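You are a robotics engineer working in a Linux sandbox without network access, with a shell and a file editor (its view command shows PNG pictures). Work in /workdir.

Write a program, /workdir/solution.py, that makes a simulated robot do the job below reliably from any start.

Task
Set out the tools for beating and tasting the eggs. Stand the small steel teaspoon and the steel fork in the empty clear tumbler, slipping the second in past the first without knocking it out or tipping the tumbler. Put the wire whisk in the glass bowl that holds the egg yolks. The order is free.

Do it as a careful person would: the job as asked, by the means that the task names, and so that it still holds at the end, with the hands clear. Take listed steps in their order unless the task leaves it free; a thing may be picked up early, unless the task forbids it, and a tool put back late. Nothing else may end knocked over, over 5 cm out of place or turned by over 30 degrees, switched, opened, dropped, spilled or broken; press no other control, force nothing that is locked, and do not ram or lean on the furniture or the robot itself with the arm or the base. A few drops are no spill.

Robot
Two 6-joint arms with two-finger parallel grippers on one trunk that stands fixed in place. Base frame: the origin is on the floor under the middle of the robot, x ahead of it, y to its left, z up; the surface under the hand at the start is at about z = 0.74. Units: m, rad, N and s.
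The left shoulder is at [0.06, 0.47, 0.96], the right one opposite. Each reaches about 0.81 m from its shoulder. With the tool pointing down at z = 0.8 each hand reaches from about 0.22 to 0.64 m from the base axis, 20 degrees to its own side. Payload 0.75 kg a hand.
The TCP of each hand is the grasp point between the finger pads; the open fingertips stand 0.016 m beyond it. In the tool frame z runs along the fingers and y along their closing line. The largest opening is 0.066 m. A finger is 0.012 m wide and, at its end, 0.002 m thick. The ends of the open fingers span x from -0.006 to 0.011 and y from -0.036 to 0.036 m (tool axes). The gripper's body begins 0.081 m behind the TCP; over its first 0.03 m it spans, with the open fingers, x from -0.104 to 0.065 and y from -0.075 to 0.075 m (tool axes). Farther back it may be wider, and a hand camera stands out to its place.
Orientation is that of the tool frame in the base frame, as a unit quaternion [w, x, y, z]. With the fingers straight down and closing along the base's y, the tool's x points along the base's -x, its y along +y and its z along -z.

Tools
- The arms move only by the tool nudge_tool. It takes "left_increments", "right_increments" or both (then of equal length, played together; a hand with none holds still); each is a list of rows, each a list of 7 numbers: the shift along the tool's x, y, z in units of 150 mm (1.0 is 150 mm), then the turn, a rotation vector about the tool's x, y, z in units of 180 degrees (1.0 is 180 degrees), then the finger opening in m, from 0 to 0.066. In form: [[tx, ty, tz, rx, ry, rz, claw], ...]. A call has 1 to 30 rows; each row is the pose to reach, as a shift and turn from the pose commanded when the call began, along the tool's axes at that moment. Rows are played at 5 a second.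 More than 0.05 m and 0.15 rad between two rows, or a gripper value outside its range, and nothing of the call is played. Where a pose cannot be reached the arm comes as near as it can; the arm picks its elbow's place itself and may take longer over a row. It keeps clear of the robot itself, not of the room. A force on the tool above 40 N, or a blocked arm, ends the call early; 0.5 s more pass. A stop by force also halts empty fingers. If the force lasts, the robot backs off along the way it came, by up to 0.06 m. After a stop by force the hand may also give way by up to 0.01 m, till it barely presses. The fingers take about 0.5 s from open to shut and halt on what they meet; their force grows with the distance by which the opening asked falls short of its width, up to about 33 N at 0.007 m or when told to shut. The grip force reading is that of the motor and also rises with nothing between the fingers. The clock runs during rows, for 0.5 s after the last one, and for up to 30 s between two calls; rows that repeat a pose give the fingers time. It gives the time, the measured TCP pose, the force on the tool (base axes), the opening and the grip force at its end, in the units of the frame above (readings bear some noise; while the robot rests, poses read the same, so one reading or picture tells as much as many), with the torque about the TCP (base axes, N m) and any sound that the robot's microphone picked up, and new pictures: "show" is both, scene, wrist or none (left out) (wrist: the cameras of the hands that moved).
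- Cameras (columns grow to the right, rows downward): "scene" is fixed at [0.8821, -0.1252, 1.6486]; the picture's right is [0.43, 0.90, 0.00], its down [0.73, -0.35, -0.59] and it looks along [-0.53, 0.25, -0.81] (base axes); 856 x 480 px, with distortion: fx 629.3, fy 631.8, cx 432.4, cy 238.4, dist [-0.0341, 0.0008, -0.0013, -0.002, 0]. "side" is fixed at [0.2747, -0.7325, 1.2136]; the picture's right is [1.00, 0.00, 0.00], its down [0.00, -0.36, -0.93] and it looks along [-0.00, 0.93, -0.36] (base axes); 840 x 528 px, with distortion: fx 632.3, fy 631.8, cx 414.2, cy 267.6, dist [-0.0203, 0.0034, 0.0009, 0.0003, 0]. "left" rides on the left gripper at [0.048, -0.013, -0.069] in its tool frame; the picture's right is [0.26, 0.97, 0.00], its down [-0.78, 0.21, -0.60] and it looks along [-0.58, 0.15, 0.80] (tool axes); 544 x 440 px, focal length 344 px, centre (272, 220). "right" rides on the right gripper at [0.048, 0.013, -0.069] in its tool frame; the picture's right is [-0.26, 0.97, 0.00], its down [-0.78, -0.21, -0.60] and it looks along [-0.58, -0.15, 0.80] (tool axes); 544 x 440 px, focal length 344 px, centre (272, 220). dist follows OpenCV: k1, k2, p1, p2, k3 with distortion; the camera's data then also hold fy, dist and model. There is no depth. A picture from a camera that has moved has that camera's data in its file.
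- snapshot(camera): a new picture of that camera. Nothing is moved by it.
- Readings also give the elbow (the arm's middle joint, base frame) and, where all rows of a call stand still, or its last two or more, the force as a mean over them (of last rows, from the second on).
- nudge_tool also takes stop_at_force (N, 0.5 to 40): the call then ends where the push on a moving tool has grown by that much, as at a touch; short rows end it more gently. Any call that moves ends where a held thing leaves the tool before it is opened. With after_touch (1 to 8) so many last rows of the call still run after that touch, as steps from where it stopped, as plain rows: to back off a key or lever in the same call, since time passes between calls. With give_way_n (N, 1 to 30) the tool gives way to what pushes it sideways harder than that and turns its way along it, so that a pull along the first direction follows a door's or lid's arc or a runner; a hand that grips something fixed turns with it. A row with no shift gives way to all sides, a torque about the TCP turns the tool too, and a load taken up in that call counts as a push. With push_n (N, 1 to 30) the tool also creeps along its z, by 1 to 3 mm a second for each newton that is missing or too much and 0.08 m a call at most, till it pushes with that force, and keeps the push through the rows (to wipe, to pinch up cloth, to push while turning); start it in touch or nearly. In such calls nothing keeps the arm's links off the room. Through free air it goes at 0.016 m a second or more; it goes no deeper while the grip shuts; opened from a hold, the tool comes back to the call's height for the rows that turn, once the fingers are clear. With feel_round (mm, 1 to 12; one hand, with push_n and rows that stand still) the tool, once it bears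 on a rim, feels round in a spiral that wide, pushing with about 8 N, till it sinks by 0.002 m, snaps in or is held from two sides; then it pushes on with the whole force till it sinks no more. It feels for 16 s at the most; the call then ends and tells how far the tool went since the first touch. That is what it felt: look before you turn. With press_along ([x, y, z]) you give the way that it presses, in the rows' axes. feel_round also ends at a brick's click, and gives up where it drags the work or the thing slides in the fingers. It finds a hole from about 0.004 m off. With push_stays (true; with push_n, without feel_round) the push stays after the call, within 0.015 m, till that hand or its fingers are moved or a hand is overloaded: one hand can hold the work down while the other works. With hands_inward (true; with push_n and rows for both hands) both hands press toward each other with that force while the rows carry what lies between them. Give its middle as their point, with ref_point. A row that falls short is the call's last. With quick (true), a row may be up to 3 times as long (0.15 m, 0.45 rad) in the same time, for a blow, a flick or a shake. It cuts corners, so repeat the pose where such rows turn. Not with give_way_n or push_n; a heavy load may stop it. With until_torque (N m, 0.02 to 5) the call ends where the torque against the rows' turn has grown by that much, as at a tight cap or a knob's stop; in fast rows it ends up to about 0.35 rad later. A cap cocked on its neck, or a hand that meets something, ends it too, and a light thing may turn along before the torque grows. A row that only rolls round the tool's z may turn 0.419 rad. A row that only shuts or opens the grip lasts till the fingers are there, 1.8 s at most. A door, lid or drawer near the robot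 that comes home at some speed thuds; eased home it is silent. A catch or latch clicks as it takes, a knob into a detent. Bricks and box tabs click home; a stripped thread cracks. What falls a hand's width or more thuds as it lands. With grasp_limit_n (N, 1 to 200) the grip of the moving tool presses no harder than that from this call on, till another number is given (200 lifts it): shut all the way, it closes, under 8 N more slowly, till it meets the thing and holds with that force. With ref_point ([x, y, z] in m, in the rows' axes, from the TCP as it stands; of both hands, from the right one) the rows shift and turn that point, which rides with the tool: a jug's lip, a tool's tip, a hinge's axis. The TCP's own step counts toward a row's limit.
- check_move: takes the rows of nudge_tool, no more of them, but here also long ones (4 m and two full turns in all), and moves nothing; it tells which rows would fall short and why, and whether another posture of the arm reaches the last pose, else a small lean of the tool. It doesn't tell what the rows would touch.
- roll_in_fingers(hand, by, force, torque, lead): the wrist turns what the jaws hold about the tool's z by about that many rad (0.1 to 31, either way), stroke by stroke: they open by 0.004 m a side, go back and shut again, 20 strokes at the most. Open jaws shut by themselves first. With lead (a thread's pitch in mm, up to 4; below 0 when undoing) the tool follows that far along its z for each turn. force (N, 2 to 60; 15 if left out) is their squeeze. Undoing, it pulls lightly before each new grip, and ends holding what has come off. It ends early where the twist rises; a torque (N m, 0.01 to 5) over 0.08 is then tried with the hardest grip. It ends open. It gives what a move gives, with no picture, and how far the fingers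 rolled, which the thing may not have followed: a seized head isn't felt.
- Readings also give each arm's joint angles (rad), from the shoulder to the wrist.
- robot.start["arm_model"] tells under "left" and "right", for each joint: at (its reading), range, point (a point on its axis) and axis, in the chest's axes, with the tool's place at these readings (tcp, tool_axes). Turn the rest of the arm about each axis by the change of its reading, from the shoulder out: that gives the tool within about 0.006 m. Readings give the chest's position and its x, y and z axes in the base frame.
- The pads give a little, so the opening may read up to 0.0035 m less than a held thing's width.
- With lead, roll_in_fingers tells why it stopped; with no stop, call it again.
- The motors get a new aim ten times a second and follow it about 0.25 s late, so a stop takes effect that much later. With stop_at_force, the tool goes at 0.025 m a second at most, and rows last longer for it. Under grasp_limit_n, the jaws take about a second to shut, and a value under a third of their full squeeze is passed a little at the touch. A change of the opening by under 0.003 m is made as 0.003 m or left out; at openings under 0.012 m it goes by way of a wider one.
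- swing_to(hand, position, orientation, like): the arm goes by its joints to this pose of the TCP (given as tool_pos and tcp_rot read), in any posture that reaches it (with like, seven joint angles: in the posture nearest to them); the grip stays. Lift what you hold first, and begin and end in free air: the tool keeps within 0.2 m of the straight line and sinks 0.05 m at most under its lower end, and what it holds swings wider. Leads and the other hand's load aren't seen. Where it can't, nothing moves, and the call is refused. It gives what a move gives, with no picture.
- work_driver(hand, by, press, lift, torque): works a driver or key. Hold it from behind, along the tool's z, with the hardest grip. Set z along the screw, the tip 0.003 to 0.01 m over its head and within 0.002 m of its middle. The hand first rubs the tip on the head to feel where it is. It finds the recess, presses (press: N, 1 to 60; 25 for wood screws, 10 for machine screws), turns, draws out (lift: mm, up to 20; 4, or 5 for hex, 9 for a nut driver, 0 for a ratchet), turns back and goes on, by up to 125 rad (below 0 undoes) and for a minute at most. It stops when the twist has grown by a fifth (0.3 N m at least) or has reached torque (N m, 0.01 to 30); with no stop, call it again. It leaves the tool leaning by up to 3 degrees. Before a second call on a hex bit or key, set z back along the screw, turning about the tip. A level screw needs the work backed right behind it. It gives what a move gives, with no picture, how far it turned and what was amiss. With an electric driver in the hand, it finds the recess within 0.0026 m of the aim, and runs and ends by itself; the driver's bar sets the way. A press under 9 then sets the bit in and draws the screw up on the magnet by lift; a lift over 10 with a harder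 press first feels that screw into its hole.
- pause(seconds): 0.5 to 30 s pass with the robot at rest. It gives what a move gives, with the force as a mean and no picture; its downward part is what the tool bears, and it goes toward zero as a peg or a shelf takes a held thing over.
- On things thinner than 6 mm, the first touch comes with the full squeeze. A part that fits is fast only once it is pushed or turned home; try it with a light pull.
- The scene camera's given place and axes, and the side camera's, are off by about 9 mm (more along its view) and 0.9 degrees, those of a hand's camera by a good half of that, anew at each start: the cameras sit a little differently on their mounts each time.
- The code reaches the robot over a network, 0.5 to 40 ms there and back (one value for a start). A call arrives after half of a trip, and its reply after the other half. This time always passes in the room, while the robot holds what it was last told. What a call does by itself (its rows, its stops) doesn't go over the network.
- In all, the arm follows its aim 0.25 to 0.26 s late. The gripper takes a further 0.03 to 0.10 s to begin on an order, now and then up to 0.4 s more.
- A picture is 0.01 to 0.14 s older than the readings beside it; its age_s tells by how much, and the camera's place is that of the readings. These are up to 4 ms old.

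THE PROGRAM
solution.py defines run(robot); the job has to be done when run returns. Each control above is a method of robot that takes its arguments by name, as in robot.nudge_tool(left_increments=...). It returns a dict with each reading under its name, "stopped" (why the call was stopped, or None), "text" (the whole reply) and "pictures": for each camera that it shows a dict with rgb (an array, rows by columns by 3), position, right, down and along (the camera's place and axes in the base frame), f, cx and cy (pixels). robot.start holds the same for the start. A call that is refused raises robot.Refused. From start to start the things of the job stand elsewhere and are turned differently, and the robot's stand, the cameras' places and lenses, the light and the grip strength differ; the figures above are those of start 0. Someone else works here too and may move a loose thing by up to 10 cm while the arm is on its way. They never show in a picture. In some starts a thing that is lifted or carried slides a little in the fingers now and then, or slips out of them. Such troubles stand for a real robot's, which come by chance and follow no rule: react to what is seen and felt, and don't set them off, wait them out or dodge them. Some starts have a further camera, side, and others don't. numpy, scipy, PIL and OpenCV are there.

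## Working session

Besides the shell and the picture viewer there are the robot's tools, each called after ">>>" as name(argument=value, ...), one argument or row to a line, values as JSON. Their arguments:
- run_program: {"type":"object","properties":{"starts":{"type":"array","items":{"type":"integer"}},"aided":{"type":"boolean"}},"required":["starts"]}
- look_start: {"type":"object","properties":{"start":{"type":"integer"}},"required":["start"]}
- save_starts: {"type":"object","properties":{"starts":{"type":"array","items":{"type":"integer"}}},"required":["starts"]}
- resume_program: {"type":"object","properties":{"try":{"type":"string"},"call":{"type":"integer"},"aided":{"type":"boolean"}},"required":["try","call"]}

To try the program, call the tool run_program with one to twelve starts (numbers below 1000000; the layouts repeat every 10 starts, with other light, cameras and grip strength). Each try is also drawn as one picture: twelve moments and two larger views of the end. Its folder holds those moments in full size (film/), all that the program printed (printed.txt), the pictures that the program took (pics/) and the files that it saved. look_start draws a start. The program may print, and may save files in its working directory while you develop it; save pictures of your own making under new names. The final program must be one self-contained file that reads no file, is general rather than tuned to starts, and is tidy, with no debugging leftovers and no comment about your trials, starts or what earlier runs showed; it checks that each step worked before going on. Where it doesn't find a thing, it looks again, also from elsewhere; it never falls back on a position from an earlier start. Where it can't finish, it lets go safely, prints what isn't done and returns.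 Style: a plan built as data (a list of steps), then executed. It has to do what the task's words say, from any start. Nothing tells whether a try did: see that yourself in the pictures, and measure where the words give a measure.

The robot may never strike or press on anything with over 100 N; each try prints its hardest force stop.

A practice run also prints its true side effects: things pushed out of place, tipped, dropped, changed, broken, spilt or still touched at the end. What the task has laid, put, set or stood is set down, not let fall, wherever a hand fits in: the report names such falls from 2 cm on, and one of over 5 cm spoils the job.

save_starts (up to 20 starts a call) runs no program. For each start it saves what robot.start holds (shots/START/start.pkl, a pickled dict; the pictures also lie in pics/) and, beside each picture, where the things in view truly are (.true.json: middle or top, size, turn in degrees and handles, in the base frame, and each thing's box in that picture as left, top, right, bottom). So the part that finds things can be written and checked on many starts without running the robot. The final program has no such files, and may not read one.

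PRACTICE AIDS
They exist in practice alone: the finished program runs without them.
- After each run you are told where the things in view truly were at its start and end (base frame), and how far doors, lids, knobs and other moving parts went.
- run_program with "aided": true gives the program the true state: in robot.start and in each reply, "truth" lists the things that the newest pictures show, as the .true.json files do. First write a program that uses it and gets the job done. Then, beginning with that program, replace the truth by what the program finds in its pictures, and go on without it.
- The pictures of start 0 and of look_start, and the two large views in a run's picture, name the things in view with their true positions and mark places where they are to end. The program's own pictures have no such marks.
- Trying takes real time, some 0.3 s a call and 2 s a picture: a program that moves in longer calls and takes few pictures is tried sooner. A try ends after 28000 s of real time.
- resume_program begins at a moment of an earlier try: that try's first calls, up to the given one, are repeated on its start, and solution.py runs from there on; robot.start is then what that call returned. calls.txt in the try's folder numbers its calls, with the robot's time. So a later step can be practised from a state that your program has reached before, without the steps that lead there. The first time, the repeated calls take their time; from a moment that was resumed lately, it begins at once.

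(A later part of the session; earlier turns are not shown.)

View /workdir/pics/m1.png

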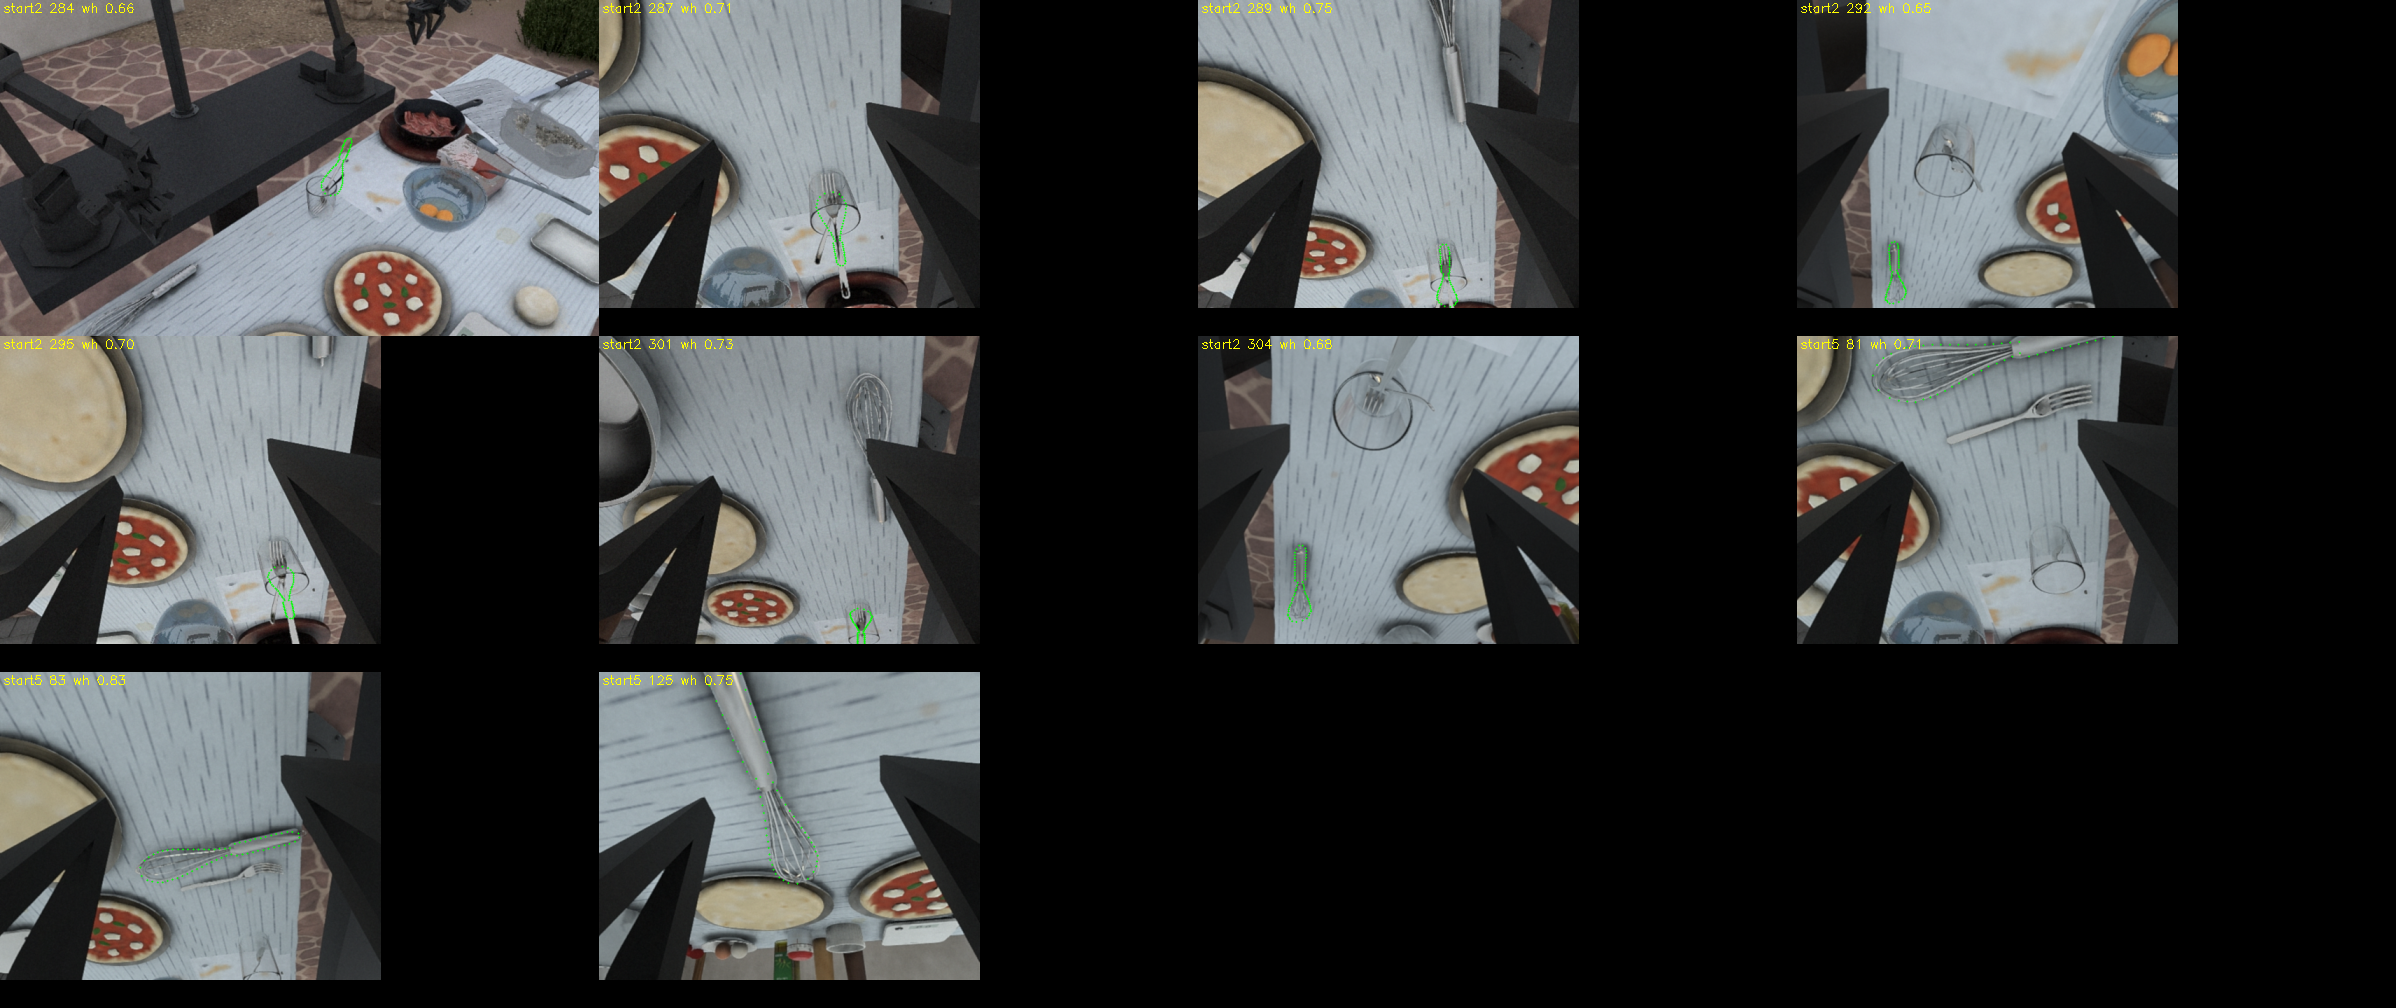

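```bash
cd /workdir; ls; ls src dev runs; wc -l src/*; cat build.sh; cat src/10_base.py src/20_vision.py
```

```text
__pycache__
build.sh
dev
pics
runs
shots
show_truth.py
solution.py
src
start0
dev:
a1.py
a2.py
a3.py
a4.py
a5.py
a6.py
a7.py
a8.py
a9.py
ba.py
common.py
e1.py
e2.py
e2lib.py
e3.py
e4.py
e5.py
e6.py
fake.py
lib0.py
mont.py
rl.py
t1.py
t2.py
t3.py
t4.py
t5.py
t6.py
tr.sh
v1.py
v2.py
v3.py
v4.py
v5.py
v6.py
vis0.py

runs:
002_start0
003_start0
004_start0
004_start1
004_start6
004_start8
005_start3
006_start3
007_start3
008_start8
009_start8
010_start8
011_start0
012_start0
013_start1
013_start2
013_start3
013_start4
013_start5
014_start5
015_start5

src:
10_base.py
20_vision.py
30_arm.py
40_plan.py
50_job.py
90_debug.py
  123 src/10_base.py
  295 src/20_vision.py
  145 src/30_arm.py
  236 src/40_plan.py
  212 src/50_job.py
  113 src/90_debug.py
 1124 total
#!/bin/sh
cd /workdir
cat src/10_base.py src/20_vision.py src/30_arm.py src/40_plan.py src/50_job.py > solution.py
[ "$1" = final ] || cat src/90_debug.py >> solution.py
python3 -m py_compile solution.py && wc -l solution.py
"""Stand the teaspoon and the fork in the tumbler, and put the whisk in the bowl of yolks."""
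from dataclasses import dataclass, replace
from itertools import combinations, product, takewhile

import cv2
import numpy as np
from scipy.spatial.transform import Rotation

# ---------------------------------------------------------------- geometry

TABLE = 0.74
UP = np.array([0.0, 0.0, 1.0])
rad = np.radians


def unit(v):
    return v / np.linalg.norm(v, axis=-1, keepdims=True)


def heading(angle):
    return np.stack([np.cos(angle), np.sin(angle), np.zeros_like(angle)], -1)


def bearing(v):
    return np.arctan2(v[..., 1], v[..., 0])


def wrap(angle):
    return (angle + np.pi) % (2 * np.pi) - np.pi


def apart(a, b):
    """Distance seen from above."""
    return np.linalg.norm((np.asarray(a)[..., :2] - np.asarray(b)[..., :2]), axis=-1)


def turn(axis, angle):
    """Rotation matrices about x (0), y (1) or z (2)."""
    i, j = (axis + 1) % 3, (axis + 2) % 3
    R = np.zeros(np.shape(angle) + (3, 3))
    R[..., axis, axis] = 1
    R[..., i, i] = R[..., j, j] = np.cos(angle)
    R[..., j, i] = np.sin(angle)
    R[..., i, j] = -R[..., j, i]
    return R


@dataclass
class Pose:
    """A place and its axes; both may be stacks of them."""
    p: np.ndarray
    R: np.ndarray

    def __matmul__(self, other):
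        return Pose(self.p + (self.R @ other.p[..., None])[..., 0], self.R @ other.R)

    def __add__(self, shift):
        return Pose(self.p + shift, self.R)

    def inverse(self):
        Rt = self.R.swapaxes(-1, -2)
        return Pose(-(Rt @ self.p[..., None])[..., 0], Rt)

    def place(self, points):
        return self.p[..., None, :] + points @ self.R.swapaxes(-1, -2)

    def angle_to(self, other):
        return np.arccos(np.clip(((self.R * other.R).sum((-1, -2)) - 1) / 2, -1, 1))


# ---------------------------------------------------------------- the things of the job

SECTIONS = 32


class Utensil:
    """A steel tool. Its frame lies on the table under its middle, with x toward its head.

    The outline gives, in mm: distance from the tip, height, half width, half thickness.
    It is made of wires up to `wires` from the tip. Of `holds`, the first is the place to hold it
    by for putting it into a vessel; the others are for just moving it. `gauge` is its width there.
    """

    def __init__(self, name, wires, holds, gauge, outline):
        self.name, self.holds, self.gauge = name, holds, gauge
        self.outline = np.array(outline) / 1000
        self.length = self.outline[-1, 0]
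        along = np.linspace(0.002, self.length - 0.002, SECTIONS)
        self.along = np.r_[along, -0.003, -0.008, self.length + 0.003, self.length + 0.008]
        inside = np.clip(self.along, 0.002, self.length - 0.002)
        self.spine = self.point(self.along)
        self.wide, self.thick = (np.interp(inside, *self.outline.T[[0, k]]) for k in (2, 3))
        self.wiry = self.along < wires

    def point(self, along):
        height = np.interp(along, *self.outline.T[:2])
        return np.stack([self.length / 2 - along, np.zeros_like(height), height], -1)


TEASPOON = Utensil("teaspoon", wires=-1, holds=(0.113, 0.085, 0.068), gauge=0.008, outline=[
    (0, 9, 2, 1), (4, 9, 8, 2), (11, 8, 12.5, 4), (22, 7, 14.5, 6), (33, 9, 12.5, 5),
    (40, 11, 8, 3), (46, 13, 2.5, 1), (55, 12.5, 2, 1), (100, 5, 4, 1), (115, 2.7, 4.5, 1),
    (135, 1.5, 4.3, 1), (140, 1.5, 2, 1)])
FORK = Utensil("fork", wires=0.046, holds=(0.156, 0.125, 0.105), gauge=0.009, outline=[
    (0, 21, 11, 1), (20, 7, 12, 1), (38, 1.5, 12.5, 1), (48, 2, 12.5, 1), (60, 5, 11, 1),
    (70, 9, 7, 1), (83, 12.5, 3, 1.3), (95, 12, 3, 1.3), (125, 7.5, 4.3, 1.3),
    (150, 4.5, 5.2, 1.3), (180, 2, 5.7, 1.3), (195, 2, 4, 1.3)])
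WHISK = Utensil("whisk", wires=0.15, holds=(0.24, 0.2, 0.225), gauge=0.02, outline=[
    (0, 29, 5, 5), (5, 29, 12, 12), (15, 28, 21, 21), (40, 26.5, 28, 28), (70, 24.5, 25, 25),
    (100, 22.5, 18, 18), (130, 20.5, 11, 11), (170, 17.5, 5, 5), (176, 17, 10.5, 10.5),
    (277, 10.5, 10.5, 10.5), (280, 10.5, 4, 4), (289, 10, 3, 3)])


@dataclass(frozen=True)
class Vessel:
    """A round vessel; its place is the middle of its rim."""
    name: str
    radius: float
    height: float


TUMBLER = Vessel("tumbler", 0.040, 0.092)
BOWL = Vessel("bowl of yolks", 0.103, 0.085)

# ---------------------------------------------------------------- seeing

RANDOM = np.random.default_rng(0)
WORKTOP = np.array([[0.18, -0.60], [0.75, 0.50]])
CIRCLE = heading(np.linspace(0, 2 * np.pi, 48, endpoint=False))
# A finger's edges as its own camera sees them: tool x, y outward from the pad, z.
FINGER_EDGE = np.array([[0.016, 0.024, -0.035], [0.005, 0.0015, 0.016],
                        [-0.005, 0.0, 0.016], [-0.022, 0.005, -0.035]])


def climb(score, guess, spread, tries=300, rounds=8):
    """Maximise score over rows of parameters by drawing ever closer round the best rows."""
    best, step = np.atleast_2d(guess), np.array(spread, float)
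    for _ in range(rounds):
        drawn = best[RANDOM.integers(len(best), size=tries)] + RANDOM.normal(size=(tries, len(step))) * step
        drawn[:len(best)] = best
        value = score(drawn)
        best = drawn[np.argsort(-value)[:12]]
        step = 0.35 * (step + np.minimum(best.std(0), step))
    middle = best.mean(0)
    at_middle = score(middle[None])[0]
    return (middle, at_middle) if at_middle > value.max() - 0.02 else (best[0], value.max())


def table_grid(area, step, height=TABLE):
    x, y = np.meshgrid(*(np.arange(a, b, step) for a, b in zip(*area)), indexing="ij")
    return np.stack([x, y, np.full_like(x, height)], -1)


def around(point, reach):
    return point[:2] + np.array([[-reach], [reach]])


def blur(image, sigma):
    return cv2.GaussianBlur(np.float32(image), (0, 0), sigma)


class View:
    """One picture with its camera. A hand's picture comes with its tool's pose and opening."""

    def __init__(self, picture, tool=None, opening=None, mount=np.zeros(3)):
        self.eye = np.array(picture["position"], float)
        axes = np.stack([picture["right"], picture["down"], picture["along"]], 1)
        self.R = Rotation.from_matrix(axes).as_matrix()
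        self.focal = np.array([picture["f"], picture.get("fy", picture["f"])])
        self.centre = np.array([picture["cx"], picture["cy"]]) - 0.5
        self.lens = picture.get("dist")
        light = np.log(picture["rgb"].astype(np.float32) + 8)
        self.grey = light.mean(2)
        self.warmth = blur(light[..., 0] - light[..., 1:].mean(2), 0.8)
        self.yellow = light[..., 1] - light[..., 2]
        self.clear = np.ones_like(self.grey)
        self.tool, self.opening = tool, opening
        if tool is not None:
            self.eye += tool.R @ mount
            self.hide_fingers()
        self.learn_table()

    def project(self, points):
        q = (points - self.eye) @ self.R
        uv = np.clip(q[..., :2] / np.maximum(q[..., 2:], 0.005), -2, 2)
        if self.lens is not None:
            k1, k2, p1, p2, k3 = self.lens
            r2 = (uv * uv).sum(-1, keepdims=True)
            skew = uv[..., :1] * p2 + uv[..., 1:] * p1
            uv = uv * (1 + r2 * (k1 + r2 * (k2 + r2 * k3)) + 2 * skew) + r2 * [p2, p1]
        return uv * self.focal + self.centre

    def sample(self, image, uv):
        flat = uv.reshape(-1, 2).astype(np.float32)
        rows = np.resize(flat, (len(flat) // 1000 + 1, 1000, 2))
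        return cv2.remap(image, rows, None, cv2.INTER_LINEAR).ravel()[:len(flat)].reshape(uv.shape[:-1])

    def pixel(self, points):
        """What one pixel spans at these places."""
        return np.linalg.norm(points - self.eye, axis=-1) / self.focal[0]

    def at_height(self, point, height):
        """The place at that height on the ray through the point."""
        return self.eye + (point - self.eye) * (height - self.eye[2]) / (point[2] - self.eye[2])

    def finger_edges(self, shift=np.zeros(3)):
        corners = [(FINGER_EDGE + [0, self.opening / 2, 0]) * [1, side, 1] for side in (-1, 1)]
        return self.project(self.tool.place(np.array(corners) - shift[..., None, None, :]))

    def hide_fingers(self):
        for a, b, c, d in self.finger_edges():
            outer, inner = b + 2000 * unit(a - b), c + 2000 * unit(d - c)
            wedge = np.array([outer, b, c, inner, outer + inner - b]).astype(np.int32)
            cv2.fillPoly(self.clear, [wedge], 0)
            cv2.polylines(self.clear, [wedge], True, 0, 5)

    def mount_error(self):
        """How far the camera sits from its given place, told by the dark fingers' edges."""
        grey = blur(self.grey, 1.5)
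        part = np.linspace([0.6, 0.2, 0.02], [0.98, 0.8, 0.4], 8).T[..., None]

        def contrast(shifts):
            edge = self.finger_edges(shifts)
            way = np.diff(edge, axis=2)[..., None, :]
            spots = edge[:, :, :-1, None] + way * part
            out = unit(way)[..., ::-1] * np.array([[1, -1], [-1, 1]])[:, None, None]
            steps = [self.sample(grey, spots + out * d) - self.sample(grey, spots - out * d) for d in (2, 6)]
            return np.clip(steps, 0, 1).mean((0, 2, 3, 4))

        return climb(contrast, np.zeros(3), [0.004] * 3, 600)

    def learn_table(self):
        """Measure each pixel's warmth (tint) and darkness (shade) against the bare table near it."""
        spots = table_grid([(0.25, -0.55), (0.55, 0.3)], 0.004)
        uv = self.project(spots)
        shown = self.sample(self.clear, uv) > 0.99
        self.tint = self.shade = self.plain = self.bare = np.zeros_like(self.grey)
        if shown.sum() < 50:
            return
        grey, warmth = (self.sample(image, uv[shown]) for image in (self.grey, self.warmth))
        level = np.percentile(grey, 70)
        counts, edges = np.histogram(warmth[grey > level - 0.3], np.arange(-0.6, 0.6, 0.004))
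        hue = edges[np.convolve(counts, [1, 2, 3, 2, 1], "same").argmax()] + 0.002
        self.bare = np.float32((abs(blur(self.warmth, 2) - hue) < 0.015) & (self.grey > level - 0.7))
        sigma = min(40, 0.03 / self.pixel(spots[shown]).min())

        def spread(image):
            small = cv2.resize(np.float32(image), None, fx=0.25, fy=0.25, interpolation=cv2.INTER_AREA)
            return cv2.resize(blur(small, sigma / 4), image.shape[::-1])

        for width in (0.04, 0.022):
            table = self.clear * (abs(self.warmth - hue) < width) * (self.grey > level - 0.45)
            weight = spread(table) + 0.01
            hue = (spread(table * self.warmth) + 0.01 * hue) / weight
            level = (spread(table * self.grey) + 0.01 * level) / weight
        self.tint, self.shade = np.float32(self.warmth - hue), np.float32(level - self.grey)
        self.plain = self.clear * (abs(self.tint) < 0.1)


def sections(view, thing, poses):
    """For each pose and section of a utensil: its pixel, pixels per metre across it, half its width."""
    spine = poses.place(thing.spine)
    across = unit(np.cross(poses.R[:, None, :, 0], spine - view.eye))
    share = across @ poses.R
    middle = view.project(spine)
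    step = (view.project(spine + across * 0.005) - middle) / 0.005
    return middle, step, np.hypot(thing.wide * share[..., 1], thing.thick * share[..., 2])


def steel_match(view, thing, poses, slack=0.0, hidden_weight=1.0):
    """How well the picture shows the utensil at each pose; 1 is a perfect match.

    Steel is warmer in hue than the table, or mirrors something much darker or brighter.
    """
    middle, step, half = sections(view, thing, poses)
    beside = half + np.maximum(0.0015, 2.2 / np.maximum(np.linalg.norm(step, axis=-1), 1)) + slack
    offsets = np.array([-beside, beside] + [half * k for k in (-0.85, -0.55, -0.25, 0.25, 0.55, 0.85)])
    uv = middle + offsets[..., None] * step
    grey, tint = view.sample(view.grey, uv), view.sample(view.tint, uv)
    seen = view.sample(view.plain, uv[:2]).min(0) > 0.99
    warm = (tint[2:] - 0.004) / np.where(thing.wiry, 0.018, 0.028)
    dark = (grey[:2].min(0) - grey[2:] - 0.2) / 0.35
    bright = (grey[2:] - grey[:2].max(0) - 0.1) / 0.3
    halves = np.clip(np.max([warm, dark, bright], 0), 0, 1).reshape(2, 3, *half.shape)
    cue = np.where(thing.wiry, halves.max(1), halves.mean(1))
    cue = 0.5 * (cue.min(0) + cue.mean(0)) - np.clip((tint[:2].max(0) - 0.015) / 0.03, 0, 1)
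    beyond_the_ends = np.clip(cue * seen, 0, 1)[:, SECTIONS:].sum(1)
    cue, weight = np.where(seen, cue, 0.35)[:, :SECTIONS], np.where(seen, 1, hidden_weight)[:, :SECTIONS]
    return np.average(cue, 1, weight) - 0.04 * beyond_the_ends


def lying(rows):
    """Poses on the table from rows of x, y, z and yaw."""
    return Pose(rows[..., :3], turn(2, rows[..., 3]))


def candidates(view, thing, seeds):
    """The best poses of a lying utensil whose handle covers one of the seeds, as (score, pose)."""
    rows = np.array([np.c_[seeds + heading(yaw) * 0.2 * thing.length, np.full(len(seeds), yaw)]
                     for yaw in rad(np.arange(0, 360, 4))])
    scores = np.ravel([steel_match(view, thing, lying(part), 0.002) for part in rows])
    rows, found = rows.reshape(-1, 4), []
    for _ in range(6):
        row = rows[scores.argmax()]
        scores[(apart(rows, row) < 0.03) & (abs(wrap(rows[:, 3] - row[3])) < 0.4)] = -1
        row, score = climb(lambda r: steel_match(view, thing, lying(r)) - (8 * (r[:, 2] - TABLE)) ** 2,
                           row, [0.004, 0.004, 0.003, 0.04], 200, 6)
        found.append((score, lying(row)))
    return found


def refit(view, thing, pose):
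    """Adjust a lying utensil's pose to a near picture; height and slope take up the arm's errors."""
    def poses(rows):
        return Pose(pose.p + rows[..., :3], turn(2, rows[..., 3]) @ pose.R @ turn(1, rows[..., 4]))

    def score(rows):
        tried = poses(rows)
        doubt = (8 * (tried.p[:, 2] - TABLE)) ** 2 + 2 * tried.R[:, 2, 0] ** 2 + 20 * (rows[:, :3] ** 2).sum(1)
        return steel_match(view, thing, tried, hidden_weight=0.05) - doubt

    row, best = climb(score, np.zeros(5), [0.006, 0.006, 0.006, 0.04, 0.04], 400, 10)
    return best, poses(row)


def overlap(a, pose_a, b, pose_b):
    gaps = apart(pose_a.place(a.spine)[:, None], pose_b.place(b.spine)) - a.wide[:, None] - b.wide
    return max((gaps.min(0) < 0).mean(), (gaps.min(1) < 0).mean()) > 0.3


def identify(view, things, area):
    """The utensils that lie in the area, as {thing: (score, pose)}; no steel is counted twice."""
    spots = table_grid(area, 0.002, TABLE + 0.006)
    uv = view.project(spots)
    cue = np.maximum(view.sample(view.tint, uv) / 0.03, (view.sample(view.shade, uv) - 0.4) / 0.5)
    cue = blur(np.clip(cue, 0, 1), 0.8) * (cv2.blur(view.sample(view.plain, uv), (11, 11)) > 0.8)
    order = np.argsort(-cue[::2, ::2], axis=None)[:500]
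    seeds = spots[::2, ::2].reshape(-1, 3)[order] - UP * 0.006
    choices = [[None] + [(thing, *c) for c in candidates(view, thing, seeds) if c[0] > 0.6] for thing in things]

    def worth(choice):
        if any(overlap(a, pose_a, b, pose_b) for (a, _, pose_a), (b, _, pose_b) in combinations(choice, 2)):
            return -1
        return sum((score - 0.6) * thing.length ** 0.5 for thing, score, _ in choice)

    best = max(([c for c in choice if c] for choice in product(*choices)), key=worth)
    return {thing: (score, pose) for thing, score, pose in best}


def disc(radius):
    return cv2.getStructuringElement(cv2.MORPH_ELLIPSE, (2 * radius + 1, 2 * radius + 1))


def find_tumbler(view, area):
    """The middle of the tumbler's rim, which shows as a thin dark ring, and how sure that is."""
    spots = table_grid(area, 0.003, TABLE + TUMBLER.height).reshape(-1, 3)
    spots = spots[view.sample(np.ones_like(view.grey), view.project(spots)) > 0.5]
    if len(spots) == 0:
        return None, 0
    pixel = np.percentile(view.pixel(spots), 30)
    size = int(np.clip(0.004 / pixel, 2, 12))
    line = cv2.morphologyEx(blur(view.grey, 0.7), cv2.MORPH_BLACKHAT, disc(size)) * view.clear
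    strong = np.clip(line / 0.3, 0, 1)
    wide = cv2.dilate(strong, disc(max(1, size // 2))) - blur(strong, 3 * size)
    ring = CIRCLE * (TUMBLER.radius - 0.0015)
    spots = np.concatenate([view.eye + (spots - view.eye) * k for k in (0.95, 1.0, 1.05)])
    rough = sum(view.sample(wide, view.project(spots + point)) for point in ring[::2])
    soft = blur(np.sqrt(line), max(0.7, 0.0007 / pixel))

    def rims(rows):
        middle = rows[:, :3] + unit(rows[:, :3] - view.eye) * rows[:, 3:4]
        return Pose(middle, turn(0, rows[:, 4]) @ turn(1, rows[:, 5]))

    def darkness(rows):
        return view.sample(soft, view.project(rims(rows).place(ring))).mean(1) - 0.5 * (rows[:, 4:] ** 2).sum(1)

    spread = [0.001, 0.001, 0.001, 6 * pixel, 0.03, 0.03]
    fits = [climb(darkness, np.r_[spots[k], 0, 0, 0], spread) for k in np.argsort(-rough)[:3]]
    rim = rims(max(fits, key=lambda fit: fit[1])[0][None])
    peak = cv2.dilate(line, disc(1))
    on, inside, outside = (view.sample(peak, view.project(rim.place(ring * k))) for k in (1, 0.8, 1.2))
    return rim.p[0], ((on > 0.12) & (on > 1.5 * np.minimum(inside, outside))).mean()


def find_bowl(view, area):
    """The middle of the rim of the bluish glass bowl, and how sure that is."""
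    spots = table_grid(area, 0.006, TABLE + BOWL.height)
    bluish = np.float32(view.tint < -0.045) * (view.shade < 1.2) * view.clear
    spots = spots[cv2.blur(view.sample(bluish, view.project(spots)), (29, 29)) > 0.15]
    if len(spots) == 0:
        return None, 0
    walls = np.array([CIRCLE * BOWL.radius * width - UP * BOWL.height * depth
                      for width, depth in ((1, 0), (0.88, 0.4), (0.7, 0.72))])
    tint, grey = blur(view.tint, 1), blur(view.grey, 1)

    def edge(centres, gap):
        middle = view.project(centres)[:, None]
        out = view.project(centres[:, None, None] + walls) - middle[:, None]
        out = np.take_along_axis(out, np.linalg.norm(out, axis=-1).argmax(1)[:, None, :, None], 1)[:, 0]
        uv = np.array([middle + out * (1 - gap), middle + out * (1 + gap)])
        (inner, outer), (dim, light) = view.sample(tint, uv), view.sample(grey, uv)
        cue = np.maximum((np.minimum(outer, 0.02) - inner) / 0.06, np.minimum(light - dim, 0.25) / 0.35)
        return np.where(view.sample(view.clear, uv).min(0) > 0.99, np.clip(cue, 0, 1), 0.25).mean(1)

    first = spots[edge(spots, 0.09).argmax()]
    centre, _ = climb(lambda c: edge(c, 0.025) + edge(c, 0.06) - (10 * (c[:, 2] - first[2])) ** 2,
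                      first, [0.006] * 3)
    return centre, edge(centre[None], 0.05)[0]


def shows_yolks(view, rim):
    uv = view.project(table_grid(around(rim, 0.06), 0.003, TABLE + 0.015))
    yellow = view.sample(view.yellow - np.median(view.yellow[view.plain > 0]), uv)
    return ((yellow > 0.35) & (view.sample(view.tint, uv) > 0.45)).mean() > 0.03


def find_vessel(view, vessel, area):
    return (find_tumbler if vessel is TUMBLER else find_bowl)(view, area)
```

```bash
cd /workdir; cat src/30_arm.py src/40_plan.py
```

```text
# ---------------------------------------------------------------- one arm

OPEN = 0.066
FINGERTIP = 0.016
CAMERA = np.array([0.048, 0.0, -0.069])
SAG = 0.025
# The hand as balls in the tool frame: x, y, z, radius. A finger's y counts from its pad.
FINGER_BALLS = np.array([[0, 2, 11, 5], [0, 5, -3, 9], [0, 9, -20, 14], [14, 13, -45, 16],
                         [-14, 13, -45, 16], [0, 12, -65, 20]]) / 1000
BODY_BALLS = np.array([[0, y, -94, 22] for y in (-57, -20, 20, 57)] + [
    [48, 0, -80, 20], [-78, 0, -115, 34], [-40, 0, -125, 25], [0, 0, -130, 38], [0, 0, -170, 40]]) / 1000


class Trouble(Exception):
    """A step did not work; the message tells how."""


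def fingers_down(yaw, pitch=0.0, roll=0.0):
    """Tool axes with the camera looking toward yaw and the fingers pitched toward it."""
    return turn(2, yaw) @ turn(0, roll) @ turn(1, np.pi - np.asarray(pitch))


class Arm:
    def __init__(self, robot, name):
        self.robot, self.name = robot, name
        model = robot.start["arm_model"][name]
        _, shoulder, _, elbow, _, wrist, _ = np.array(model["point"])
        self.shoulder = shoulder + robot.start["chest position"]
        self.side = np.sign(self.shoulder[1])
        self.upper, self.fore, self.hand = np.linalg.norm(
            [elbow - shoulder, wrist - elbow, model["tcp"] - wrist], axis=1)
        self.read(robot.start)
        self.aim, self.claw = self.pose, OPEN
        self.mount, self.contrast = np.zeros(3), 0.6
        self.calibrate(robot.start["pictures"][name])

    def read(self, reply):
        quaternion = np.roll(reply[f"{self.name}_tcp_rot"], -1)
        self.pose = Pose(np.array(reply[f"{self.name}_tool_pos"]), Rotation.from_quat(quaternion).as_matrix())
        self.opening = reply[f"{self.name}_grip_width"]

    def wrist(self, pose):
        return pose.p - pose.R[..., 2] * self.hand

    def joints(self, pose):
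        """Swing, lift, bend, twist, nod and roll that give the tool this pose."""
        reach = self.wrist(pose) - self.shoulder
        cosine = ((reach ** 2).sum(-1) - self.upper ** 2 - self.fore ** 2) / (2 * self.upper * self.fore)
        swing, bend = bearing(reach), np.arccos(np.clip(cosine, -1, 1))
        lift = (np.arctan2(apart(reach, 0 * UP), reach[..., 2])
                - np.arctan2(self.fore * np.sin(bend), self.upper + self.fore * np.cos(bend)))
        M = (turn(2, swing) @ turn(1, lift + bend)).swapaxes(-1, -2) @ pose.R
        return np.stack([swing, lift, bend, bearing(M[..., 2]), np.arccos(np.clip(M[..., 2, 2], -1, 1)),
                         np.arctan2(M[..., 2, 1], -M[..., 2, 0])], -1)

    def elbow(self, joints):
        return self.shoulder + (turn(2, joints[..., 0]) @ turn(1, joints[..., 1]))[..., 2] * self.upper

    def pose_of(self, joints):
        swing, lift, bend, twist, nod, roll = np.moveaxis(joints, -1, 0)
        forearm = turn(2, swing) @ turn(1, lift + bend)
        R = forearm @ turn(2, twist) @ turn(1, nod) @ turn(2, roll)
        return Pose(self.elbow(joints) + forearm[..., 2] * self.fore + R[..., 2] * self.hand, R)

    def ease(self, pose):
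        """1 where the arm holds the pose with room to spare, 0 or less where it should not go."""
        span = np.linalg.norm(self.wrist(pose) - self.shoulder, axis=-1)
        _, lift, _, twist, nod, roll = np.moveaxis(self.joints(pose), -1, 0)
        return np.minimum(1, np.min([
            (self.upper + self.fore - 0.014 - span) / 0.035, (span - 0.22) / 0.05, (1.36 - lift) / 0.1,
            (nod - 0.15) / 0.25, (2.17 - nod) / 0.12, (3.03 - abs(twist)) / 0.25, (3.03 - abs(roll)) / 0.2], 0))

    def raised(self, pose, rise):
        """The pose so much higher, drawn in toward the shoulder where the arm would stretch more."""
        reach = self.wrist(pose) - self.shoulder
        span = np.maximum(np.linalg.norm(reach, axis=-1), 0.555)
        level = apart(reach, 0 * UP)
        most = np.sqrt(np.maximum(span ** 2 - (reach[..., 2] + rise) ** 2, 0.01))
        return pose + (UP * rise - heading(bearing(reach)) * np.maximum(level - most, 0)[..., None])

    def balls(self, pose, opening):
        """Centres and radii of balls that cover fingers, hand and forearm."""
        finger = FINGER_BALLS + [0, opening / 2, 0, 0]
        hand = np.concatenate([finger, finger * [1, -1, 1, 1], BODY_BALLS])
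        wrist, elbow = self.wrist(pose), self.elbow(self.joints(pose))
        forearm = np.stack([wrist + (elbow - wrist) * part for part in (0, 0.25, 0.5, 0.75)], -2)
        return np.concatenate([pose.place(hand[:, :3]), forearm], -2), np.r_[hand[:, 3], [0.045] * 4]

    def play(self, poses):
        """Run through poses that lie one row apart."""
        while poses:
            back = self.aim.inverse()
            part = list(takewhile(lambda pose: pose.angle_to(self.aim) < 2.8, poses[:30]))
            rows = [np.r_[step.p / 0.15, Rotation.from_matrix(step.R).as_rotvec() / np.pi, self.claw].tolist()
                    for step in (back @ pose for pose in part)]
            reply = self.robot.nudge_tool(**{f"{self.name}_increments": rows})
            self.read(reply)
            if reply["stopped"]:
                self.aim = self.pose
                raise Trouble(f"the {self.name} arm was stopped: {reply['stopped']}")
            self.aim, poses = part[-1], poses[len(part):]

    def line(self, goal, step=0.025):
        start = self.aim
        twist = Rotation.from_matrix(start.R.T @ goal.R).as_rotvec()
        rows = 1 + int(max(np.linalg.norm(goal.p - start.p) / step, np.linalg.norm(twist) / 0.12))
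        self.play([Pose(start.p + (goal.p - start.p) * t, start.R @ Rotation.from_rotvec(twist * t).as_matrix())
                   for t in np.arange(1, rows + 1) / rows])

    def steer(self, goal, step=0.012):
        """Go straight to the goal, allowing for how far the soft joints now trail their aim."""
        self.line(Pose(goal.p + self.aim.p - self.pose.p, goal.R @ self.pose.R.T @ self.aim.R), step)

    def set_fingers(self, claw):
        self.claw = claw
        self.play([self.aim] * 3)

    def touch_down(self, expected):
        """Sink in small steps till the hand stops following, which should be near that height."""
        free_lag = 0.009
        while self.pose.p[2] > expected - 0.02:
            before = self.pose.p[2]
            self.line(self.aim + UP * -0.0025)
            lag = self.pose.p[2] - self.aim.p[2]
            if before - self.pose.p[2] > 0.0015:
                free_lag = max(lag, 0.004)
            elif lag > free_lag + 0.004:
                self.line(self.aim + UP * (lag - free_lag))
                break
        if abs(self.pose.p[2] - expected) > 0.02:
            raise Trouble(f"the {self.name} hand did not meet the table where it should")

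    def look(self):
        reply = self.robot.nudge_tool(show="wrist", **{f"{self.name}_increments": [[0.0] * 6 + [self.claw]]})
        self.read(reply)
        self.calibrate(reply["pictures"][self.name])
        return View(reply["pictures"][self.name], self.pose, self.opening, self.mount)

    def calibrate(self, picture):
        """Keep the camera's place as told by the clearest picture of the open fingers so far."""
        if self.contrast < 0.9 and self.opening > OPEN - 0.005:
            shift, contrast = View(picture, self.pose, self.opening).mount_error()
            if contrast > self.contrast:
                self.mount, self.contrast = shift, contrast

# ---------------------------------------------------------------- choosing how to do it

LEAN = rad(17)
WHISK_SLOPE = rad(29)
# Heights over the grasp at which the hand looks, and how far back it stays to see the whole handle.
APPROACH = [(0.11, 0.05), (0.05, 0.03), (0.014, 0.0)]


@dataclass
class Grip:
    """Where and how an arm takes a lying utensil: distance from its tip and the fingers' angles."""
    arm: Arm
    thing: Utensil
    along: float
    pitch: float
    roll: float = 0.0
    skew: float = 0.0

    @property
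    def opening(self):
        return self.thing.gauge + 0.025

    def tool(self):
        """The tool's pose in the utensil's frame, with the fingers on the table."""
        R = fingers_down(self.skew, self.pitch, self.roll)
        rise = 0.0055 * abs(np.sin(self.pitch)) + self.opening / 2 * abs(np.sin(self.roll))
        return Pose(np.array([self.thing.length / 2 - self.along, 0, rise]) - R[:, 2] * FINGERTIP, R)

    def shut(self):
        """Shutting the fingers turns the utensil in line with them."""
        return replace(self, skew=0.0)

    def above(self, pose, height, back):
        return self.arm.raised(pose @ (self.tool() + [-back, 0, 0]), height)


@dataclass
class Entry:
    """A way into a vessel: the utensil's poses over the mouth and at rest, counted from the rim's middle."""
    mouth: Pose
    rest: Pose

    def at(self, depth):
        return Pose(self.mouth.p + (self.rest.p - self.mouth.p) * depth, self.rest.R)


def entries(thing, vessel, foot):
    """All ways in. The whisk's handle comes to lie on the rim. Cutlery goes in head first, leaning
    away from the hand, and keeps to the side where the foot of an earlier piece is."""
    for azimuth in rad(np.arange(-180.0, 180, 10)):
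        ahead, aside = heading(azimuth), heading(azimuth + np.pi / 2)
        if vessel is TUMBLER:
            R = turn(2, azimuth + np.pi) @ turn(1, np.pi / 2 - LEAN)
            shift = aside * 0.006 * (aside @ foot) - ahead * 0.003 - R @ thing.point(0.02)
            yield Entry(Pose(shift + UP * 0.042, R), Pose(shift + UP * (0.028 - vessel.height), R))
        else:
            R = turn(2, azimuth) @ turn(1, WHISK_SLOPE + rad(4))
            shift = ahead * 0.025 - R @ thing.point(0.045)
            yield Entry(Pose(shift + UP * 0.05, R), Pose(shift + UP * (0.036 - vessel.height), R))


def ball_gap(centres, radii, others, other_radii):
    return (np.linalg.norm(centres[..., None, :] - others, axis=-1) - other_radii).min(-1) - radii


def body_of(thing, pose):
    return pose.place(thing.spine[:SECTIONS:2]), np.maximum(thing.wide, thing.thick)[:SECTIONS:2]


class Table:
    """What is known to stand where, and the choices that follow from it."""

    def __init__(self, arms):
        self.arms = arms
        self.rims, self.poses, self.placed = {}, {}, {}
        self.votes = np.zeros(table_grid(WORKTOP, 0.005).shape[:2])

    def note_bare_parts(self, view):
        spots = table_grid(WORKTOP, 0.005)
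        uv = view.project(spots)
        self.votes += view.sample(view.clear, uv) * (view.sample(view.bare, uv) - 0.5) / view.pixel(spots) ** 2

    def room(self, points):
        """How far these places lie inside the bare part of the table."""
        bare = cv2.medianBlur(np.uint8(self.votes > 0), 5)
        bare = cv2.morphologyEx(np.pad(bare, 9), cv2.MORPH_CLOSE, disc(7))
        cell = np.clip(np.round((points[..., :2] - WORKTOP[0]) / 0.005) + 9, 0, np.array(bare.shape) - 1).astype(int)
        return cv2.distanceTransform(bare, cv2.DIST_L2, 3)[cell[..., 0], cell[..., 1]] * 0.005

    def gap(self, centres, radii, without=()):
        """The least distance from these balls to the robot's stand, the vessels and the utensils."""
        def to_block(beside, top):
            return np.hypot(np.maximum(beside, 0), np.maximum(centres[..., 2] - top, 0)) - radii

        gaps = [to_block(centres[..., 0] - 0.165, 0.83)]
        gaps += [to_block(apart(centres, rim) - vessel.radius, TABLE + vessel.height)
                 for vessel, rim in self.rims.items() if vessel not in without]
        gaps += [ball_gap(centres, radii, *body_of(thing, pose))
                 for thing, pose in self.poses.items() if thing not in without]
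        return np.min(gaps, 0).min(-1)

    def merit(self, arm, tool, opening, without=()):
        """1 for a pose of the tool that is easy and well clear of everything, 0 or less for a bad one."""
        centres, radii = arm.balls(tool, opening)
        body_height = (centres[..., 2] - radii - TABLE)[..., 2 * len(FINGER_BALLS):].min(-1)
        return np.minimum(arm.ease(tool), (np.minimum(self.gap(centres, radii, without), body_height) - 0.004) / 0.02)

    def grip_merit(self, grip, pose):
        stages = [(grip.above(pose, *stage), OPEN) for stage in APPROACH[:2]] + [(pose @ grip.tool(), grip.opening)]
        merit = np.min([self.merit(grip.arm, *stage, without=[grip.thing]) for stage in stages], 0)
        return merit - 0.3 * abs(grip.pitch - 0.2) - 0.5 * abs(grip.roll) - 0.8 * abs(grip.skew)

    def foot_in(self, vessel):
        """The level direction to the foot of what already stands in the vessel; zero if it is empty."""
        feet = [heading(bearing(self.poses[thing].R[:, 0])) for thing, place in self.placed.items() if place is vessel]
        return feet[0] if feet else np.zeros(3)

    def entry_merit(self, grip, vessel, entry):
        """How well the hand fits along this way in. A second piece best goes in crosswise to the first."""
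        arm, merits = grip.arm, []
        tools = [(entry.at(depth) + self.rims[vessel]) @ grip.shut().tool() for depth in (0, 0.5, 1)]
        for tool in tools + [backed_off(arm, tools[-1], vessel)]:
            merits.append(np.minimum(arm.ease(tool), 2 * self.merit(arm, tool, grip.opening, [grip.thing])))
        ahead = heading(bearing(entry.rest.R[..., 0])) * (-1 if vessel is TUMBLER else 1)
        return np.min(merits, 0) - 0.5 * (ahead @ self.foot_in(vessel)) ** 2 + 0.1 * (ahead[..., 0] - 1)

    def best_entry(self, grip, vessel):
        ways = list(entries(grip.thing, vessel, self.foot_in(vessel)))
        stacked = Entry(stack([way.mouth for way in ways]), stack([way.rest for way in ways]))
        merits = self.entry_merit(grip, vessel, stacked)
        return merits.max(), ways[merits.argmax()]

    def placing_grips(self, thing, vessel):
        """Grips by the end of the handle, each with the merit of its best way into the vessel."""
        for arm, pitch in product(self.arms, rad([-8, 2, 12, 22, 32])):
            grip = Grip(arm, thing, thing.holds[0], pitch)
            merit, entry = self.best_entry(grip, vessel)
            if merit > -0.3:
                yield from ((merit, replace(grip, skew=skew), entry) for skew in rad([0, -10, 10]))

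    def direct(self, thing, vessel):
        """The best way to take the utensil straight to its vessel: merit, grip, entry."""
        options = [(self.grip_merit(grip, self.poses[thing]), merit, grip, entry)
                   for merit, grip, entry in self.placing_grips(thing, vessel)]
        if not options:
            raise Trouble(f"no arm finds a way into the {vessel.name}")
        taking, _, grip, entry = max(options, key=lambda o: min(o[0], o[1] + 0.3) + 0.3 * o[1])
        return taking, grip, entry

    def stopover(self, thing, vessel, grips):
        """The best free spot to move the utensil to with one of these grips: merit, grip, pose."""
        spots = table_grid(WORKTOP, 0.025).reshape(-1, 3)
        spots = spots[self.room(spots) > 0.03]
        rows = np.concatenate([np.c_[spots, np.full(len(spots), yaw)] for yaw in rad(np.arange(0, 360, 15))])
        centres, radii = body_of(thing, lying(rows))
        free = np.minimum((self.room(centres) - radii).min(-1), self.gap(centres, radii, [thing]))
        rows, free = rows[free > 0.012], free[free > 0.012]
        if len(rows) == 0:
            raise Trouble(f"there is no free spot for the {thing.name}")
        onward = np.full(len(rows), -1.0)
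        for merit, grip, _ in self.placing_grips(thing, vessel):
            if grip.skew == 0:
                onward = np.maximum(onward, np.minimum(self.grip_merit(grip, lying(rows)), merit + 0.3))
        onward = np.minimum(onward, free / 0.04)
        keep = np.argsort(-onward)[:600]
        rows, onward, here = rows[keep], onward[keep], self.poses[thing]
        effort = 0.5 * apart(rows, here.p) + 0.04 * here.angle_to(lying(rows))
        options = []
        for taking, grip in grips:
            merit = np.minimum(np.minimum(self.grip_merit(grip.shut(), lying(rows)) + 0.2, taking + 0.2), onward)
            best = (merit - effort).argmax()
            options.append((merit[best] - effort[best] + 0.3 * taking, merit[best], grip, lying(rows[best])))
        return max(options, key=lambda option: option[0])[1:]

    def carrying_grips(self, thing):
        """The best grips for just moving the utensil, with their merits."""
        grips = [Grip(arm, thing, *how) for arm in self.arms for how in product(
            thing.holds[1:], rad([-25, -12, 0, 12, 25]), rad([0, -12, 12, -22, 22]), rad([0, -12, 12]))]
        rated = [(self.grip_merit(grip, self.poses[thing]), grip) for grip in grips]
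        return sorted(rated, key=lambda pair: -pair[0])[:12]

    def vantage(self, arm, target, yaw, distances=(0.32,), keep_off=None):
        """A pose of the open hand that has the target between the fingers in its picture."""
        swerve, pitch, distance = (a.ravel() for a in np.meshgrid(
            rad(np.arange(-60, 61, 15)), rad([-20, -10, 0, 10, 20]), distances))
        R = fingers_down(yaw + swerve, pitch)
        tools = Pose(target + (R @ unit(CAMERA)) * distance[:, None], R)
        centres, radii = arm.balls(tools, OPEN)
        merit = np.minimum(arm.ease(tools), self.gap(centres, radii) / 0.07)
        if keep_off is not None:
            merit = np.minimum(merit, ball_gap(centres, radii, *keep_off).min(-1) / 0.08)
        best = (merit - 0.3 * abs(swerve) - 0.3 * abs(pitch) - distance).argmax()
        return Pose(tools.p[best], R[best]) if merit[best] > 0.3 else None

    def route(self, arm, goal, load=None):
        """Rows that lead the arm up, across and down to the goal, as low as is safe."""
        other = next(a for a in self.arms if a is not arm)
        without, best = [load.thing] if load else [], (-np.inf, None)
        for level in np.arange(min(arm.aim.p[2], goal.p[2]), 1.25, 0.03):
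            stops = [arm.aim] + [arm.raised(pose, max(0, level - pose.p[2])) for pose in (arm.aim, goal)] + [goal]
            legs = [joint_rows(arm, a, b) for a, b in zip(stops, stops[1:])]
            tools = arm.pose_of(legs[1]) + -SAG * UP
            centres, radii = arm.balls(tools, arm.claw)
            gap = ball_gap(centres, radii, *other.balls(other.pose, OPEN)).min() - 0.02
            if load:
                carried, sizes = body_of(load.thing, tools @ load.tool().inverse())
                centres, radii = np.concatenate([centres, carried], -2), np.r_[radii, sizes]
            gap = min(gap, self.gap(centres, radii, without).min(), (centres[..., 2] - radii).min() - TABLE - 0.005)
            merit = min(gap / 0.025, 2 + 2 * min(arm.ease(stops[1]), arm.ease(stops[2])))
            if merit > best[0]:
                best = merit, np.concatenate([leg[1:] for leg in legs])
            if merit >= 1:
                break
        if best[0] < 0:
            raise Trouble(f"the {arm.name} arm finds no free way")
        return [arm.pose_of(joints) for joints in best[1]]


def stack(poses):
    return Pose(np.array([pose.p for pose in poses]), np.array([pose.R for pose in poses]))


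def backed_off(arm, tool, vessel):
    """Where the opened hand leaves the handle free and has the whole vessel in its picture."""
    back, rise = (0.06, 0.03) if vessel is TUMBLER else (0.04, 0.1)
    return arm.raised(tool + tool.R[..., 2] * -back, rise)


def joint_rows(arm, start, goal):
    """Joint angles from start to goal, near enough to each other to be played as rows."""
    first, last = arm.joints(start), arm.joints(goal)
    fine = arm.pose_of(np.linspace(first, last, 21))
    steps = Pose(fine.p[1:], fine.R[1:]), Pose(fine.p[:-1], fine.R[:-1])
    most = max(np.linalg.norm(steps[0].p - steps[1].p, axis=1).max() / 0.035, steps[0].angle_to(steps[1]).max() / 0.13)
    return np.linspace(first, last, int(np.ceil(20 * most - 1e-3)) + 1)
```

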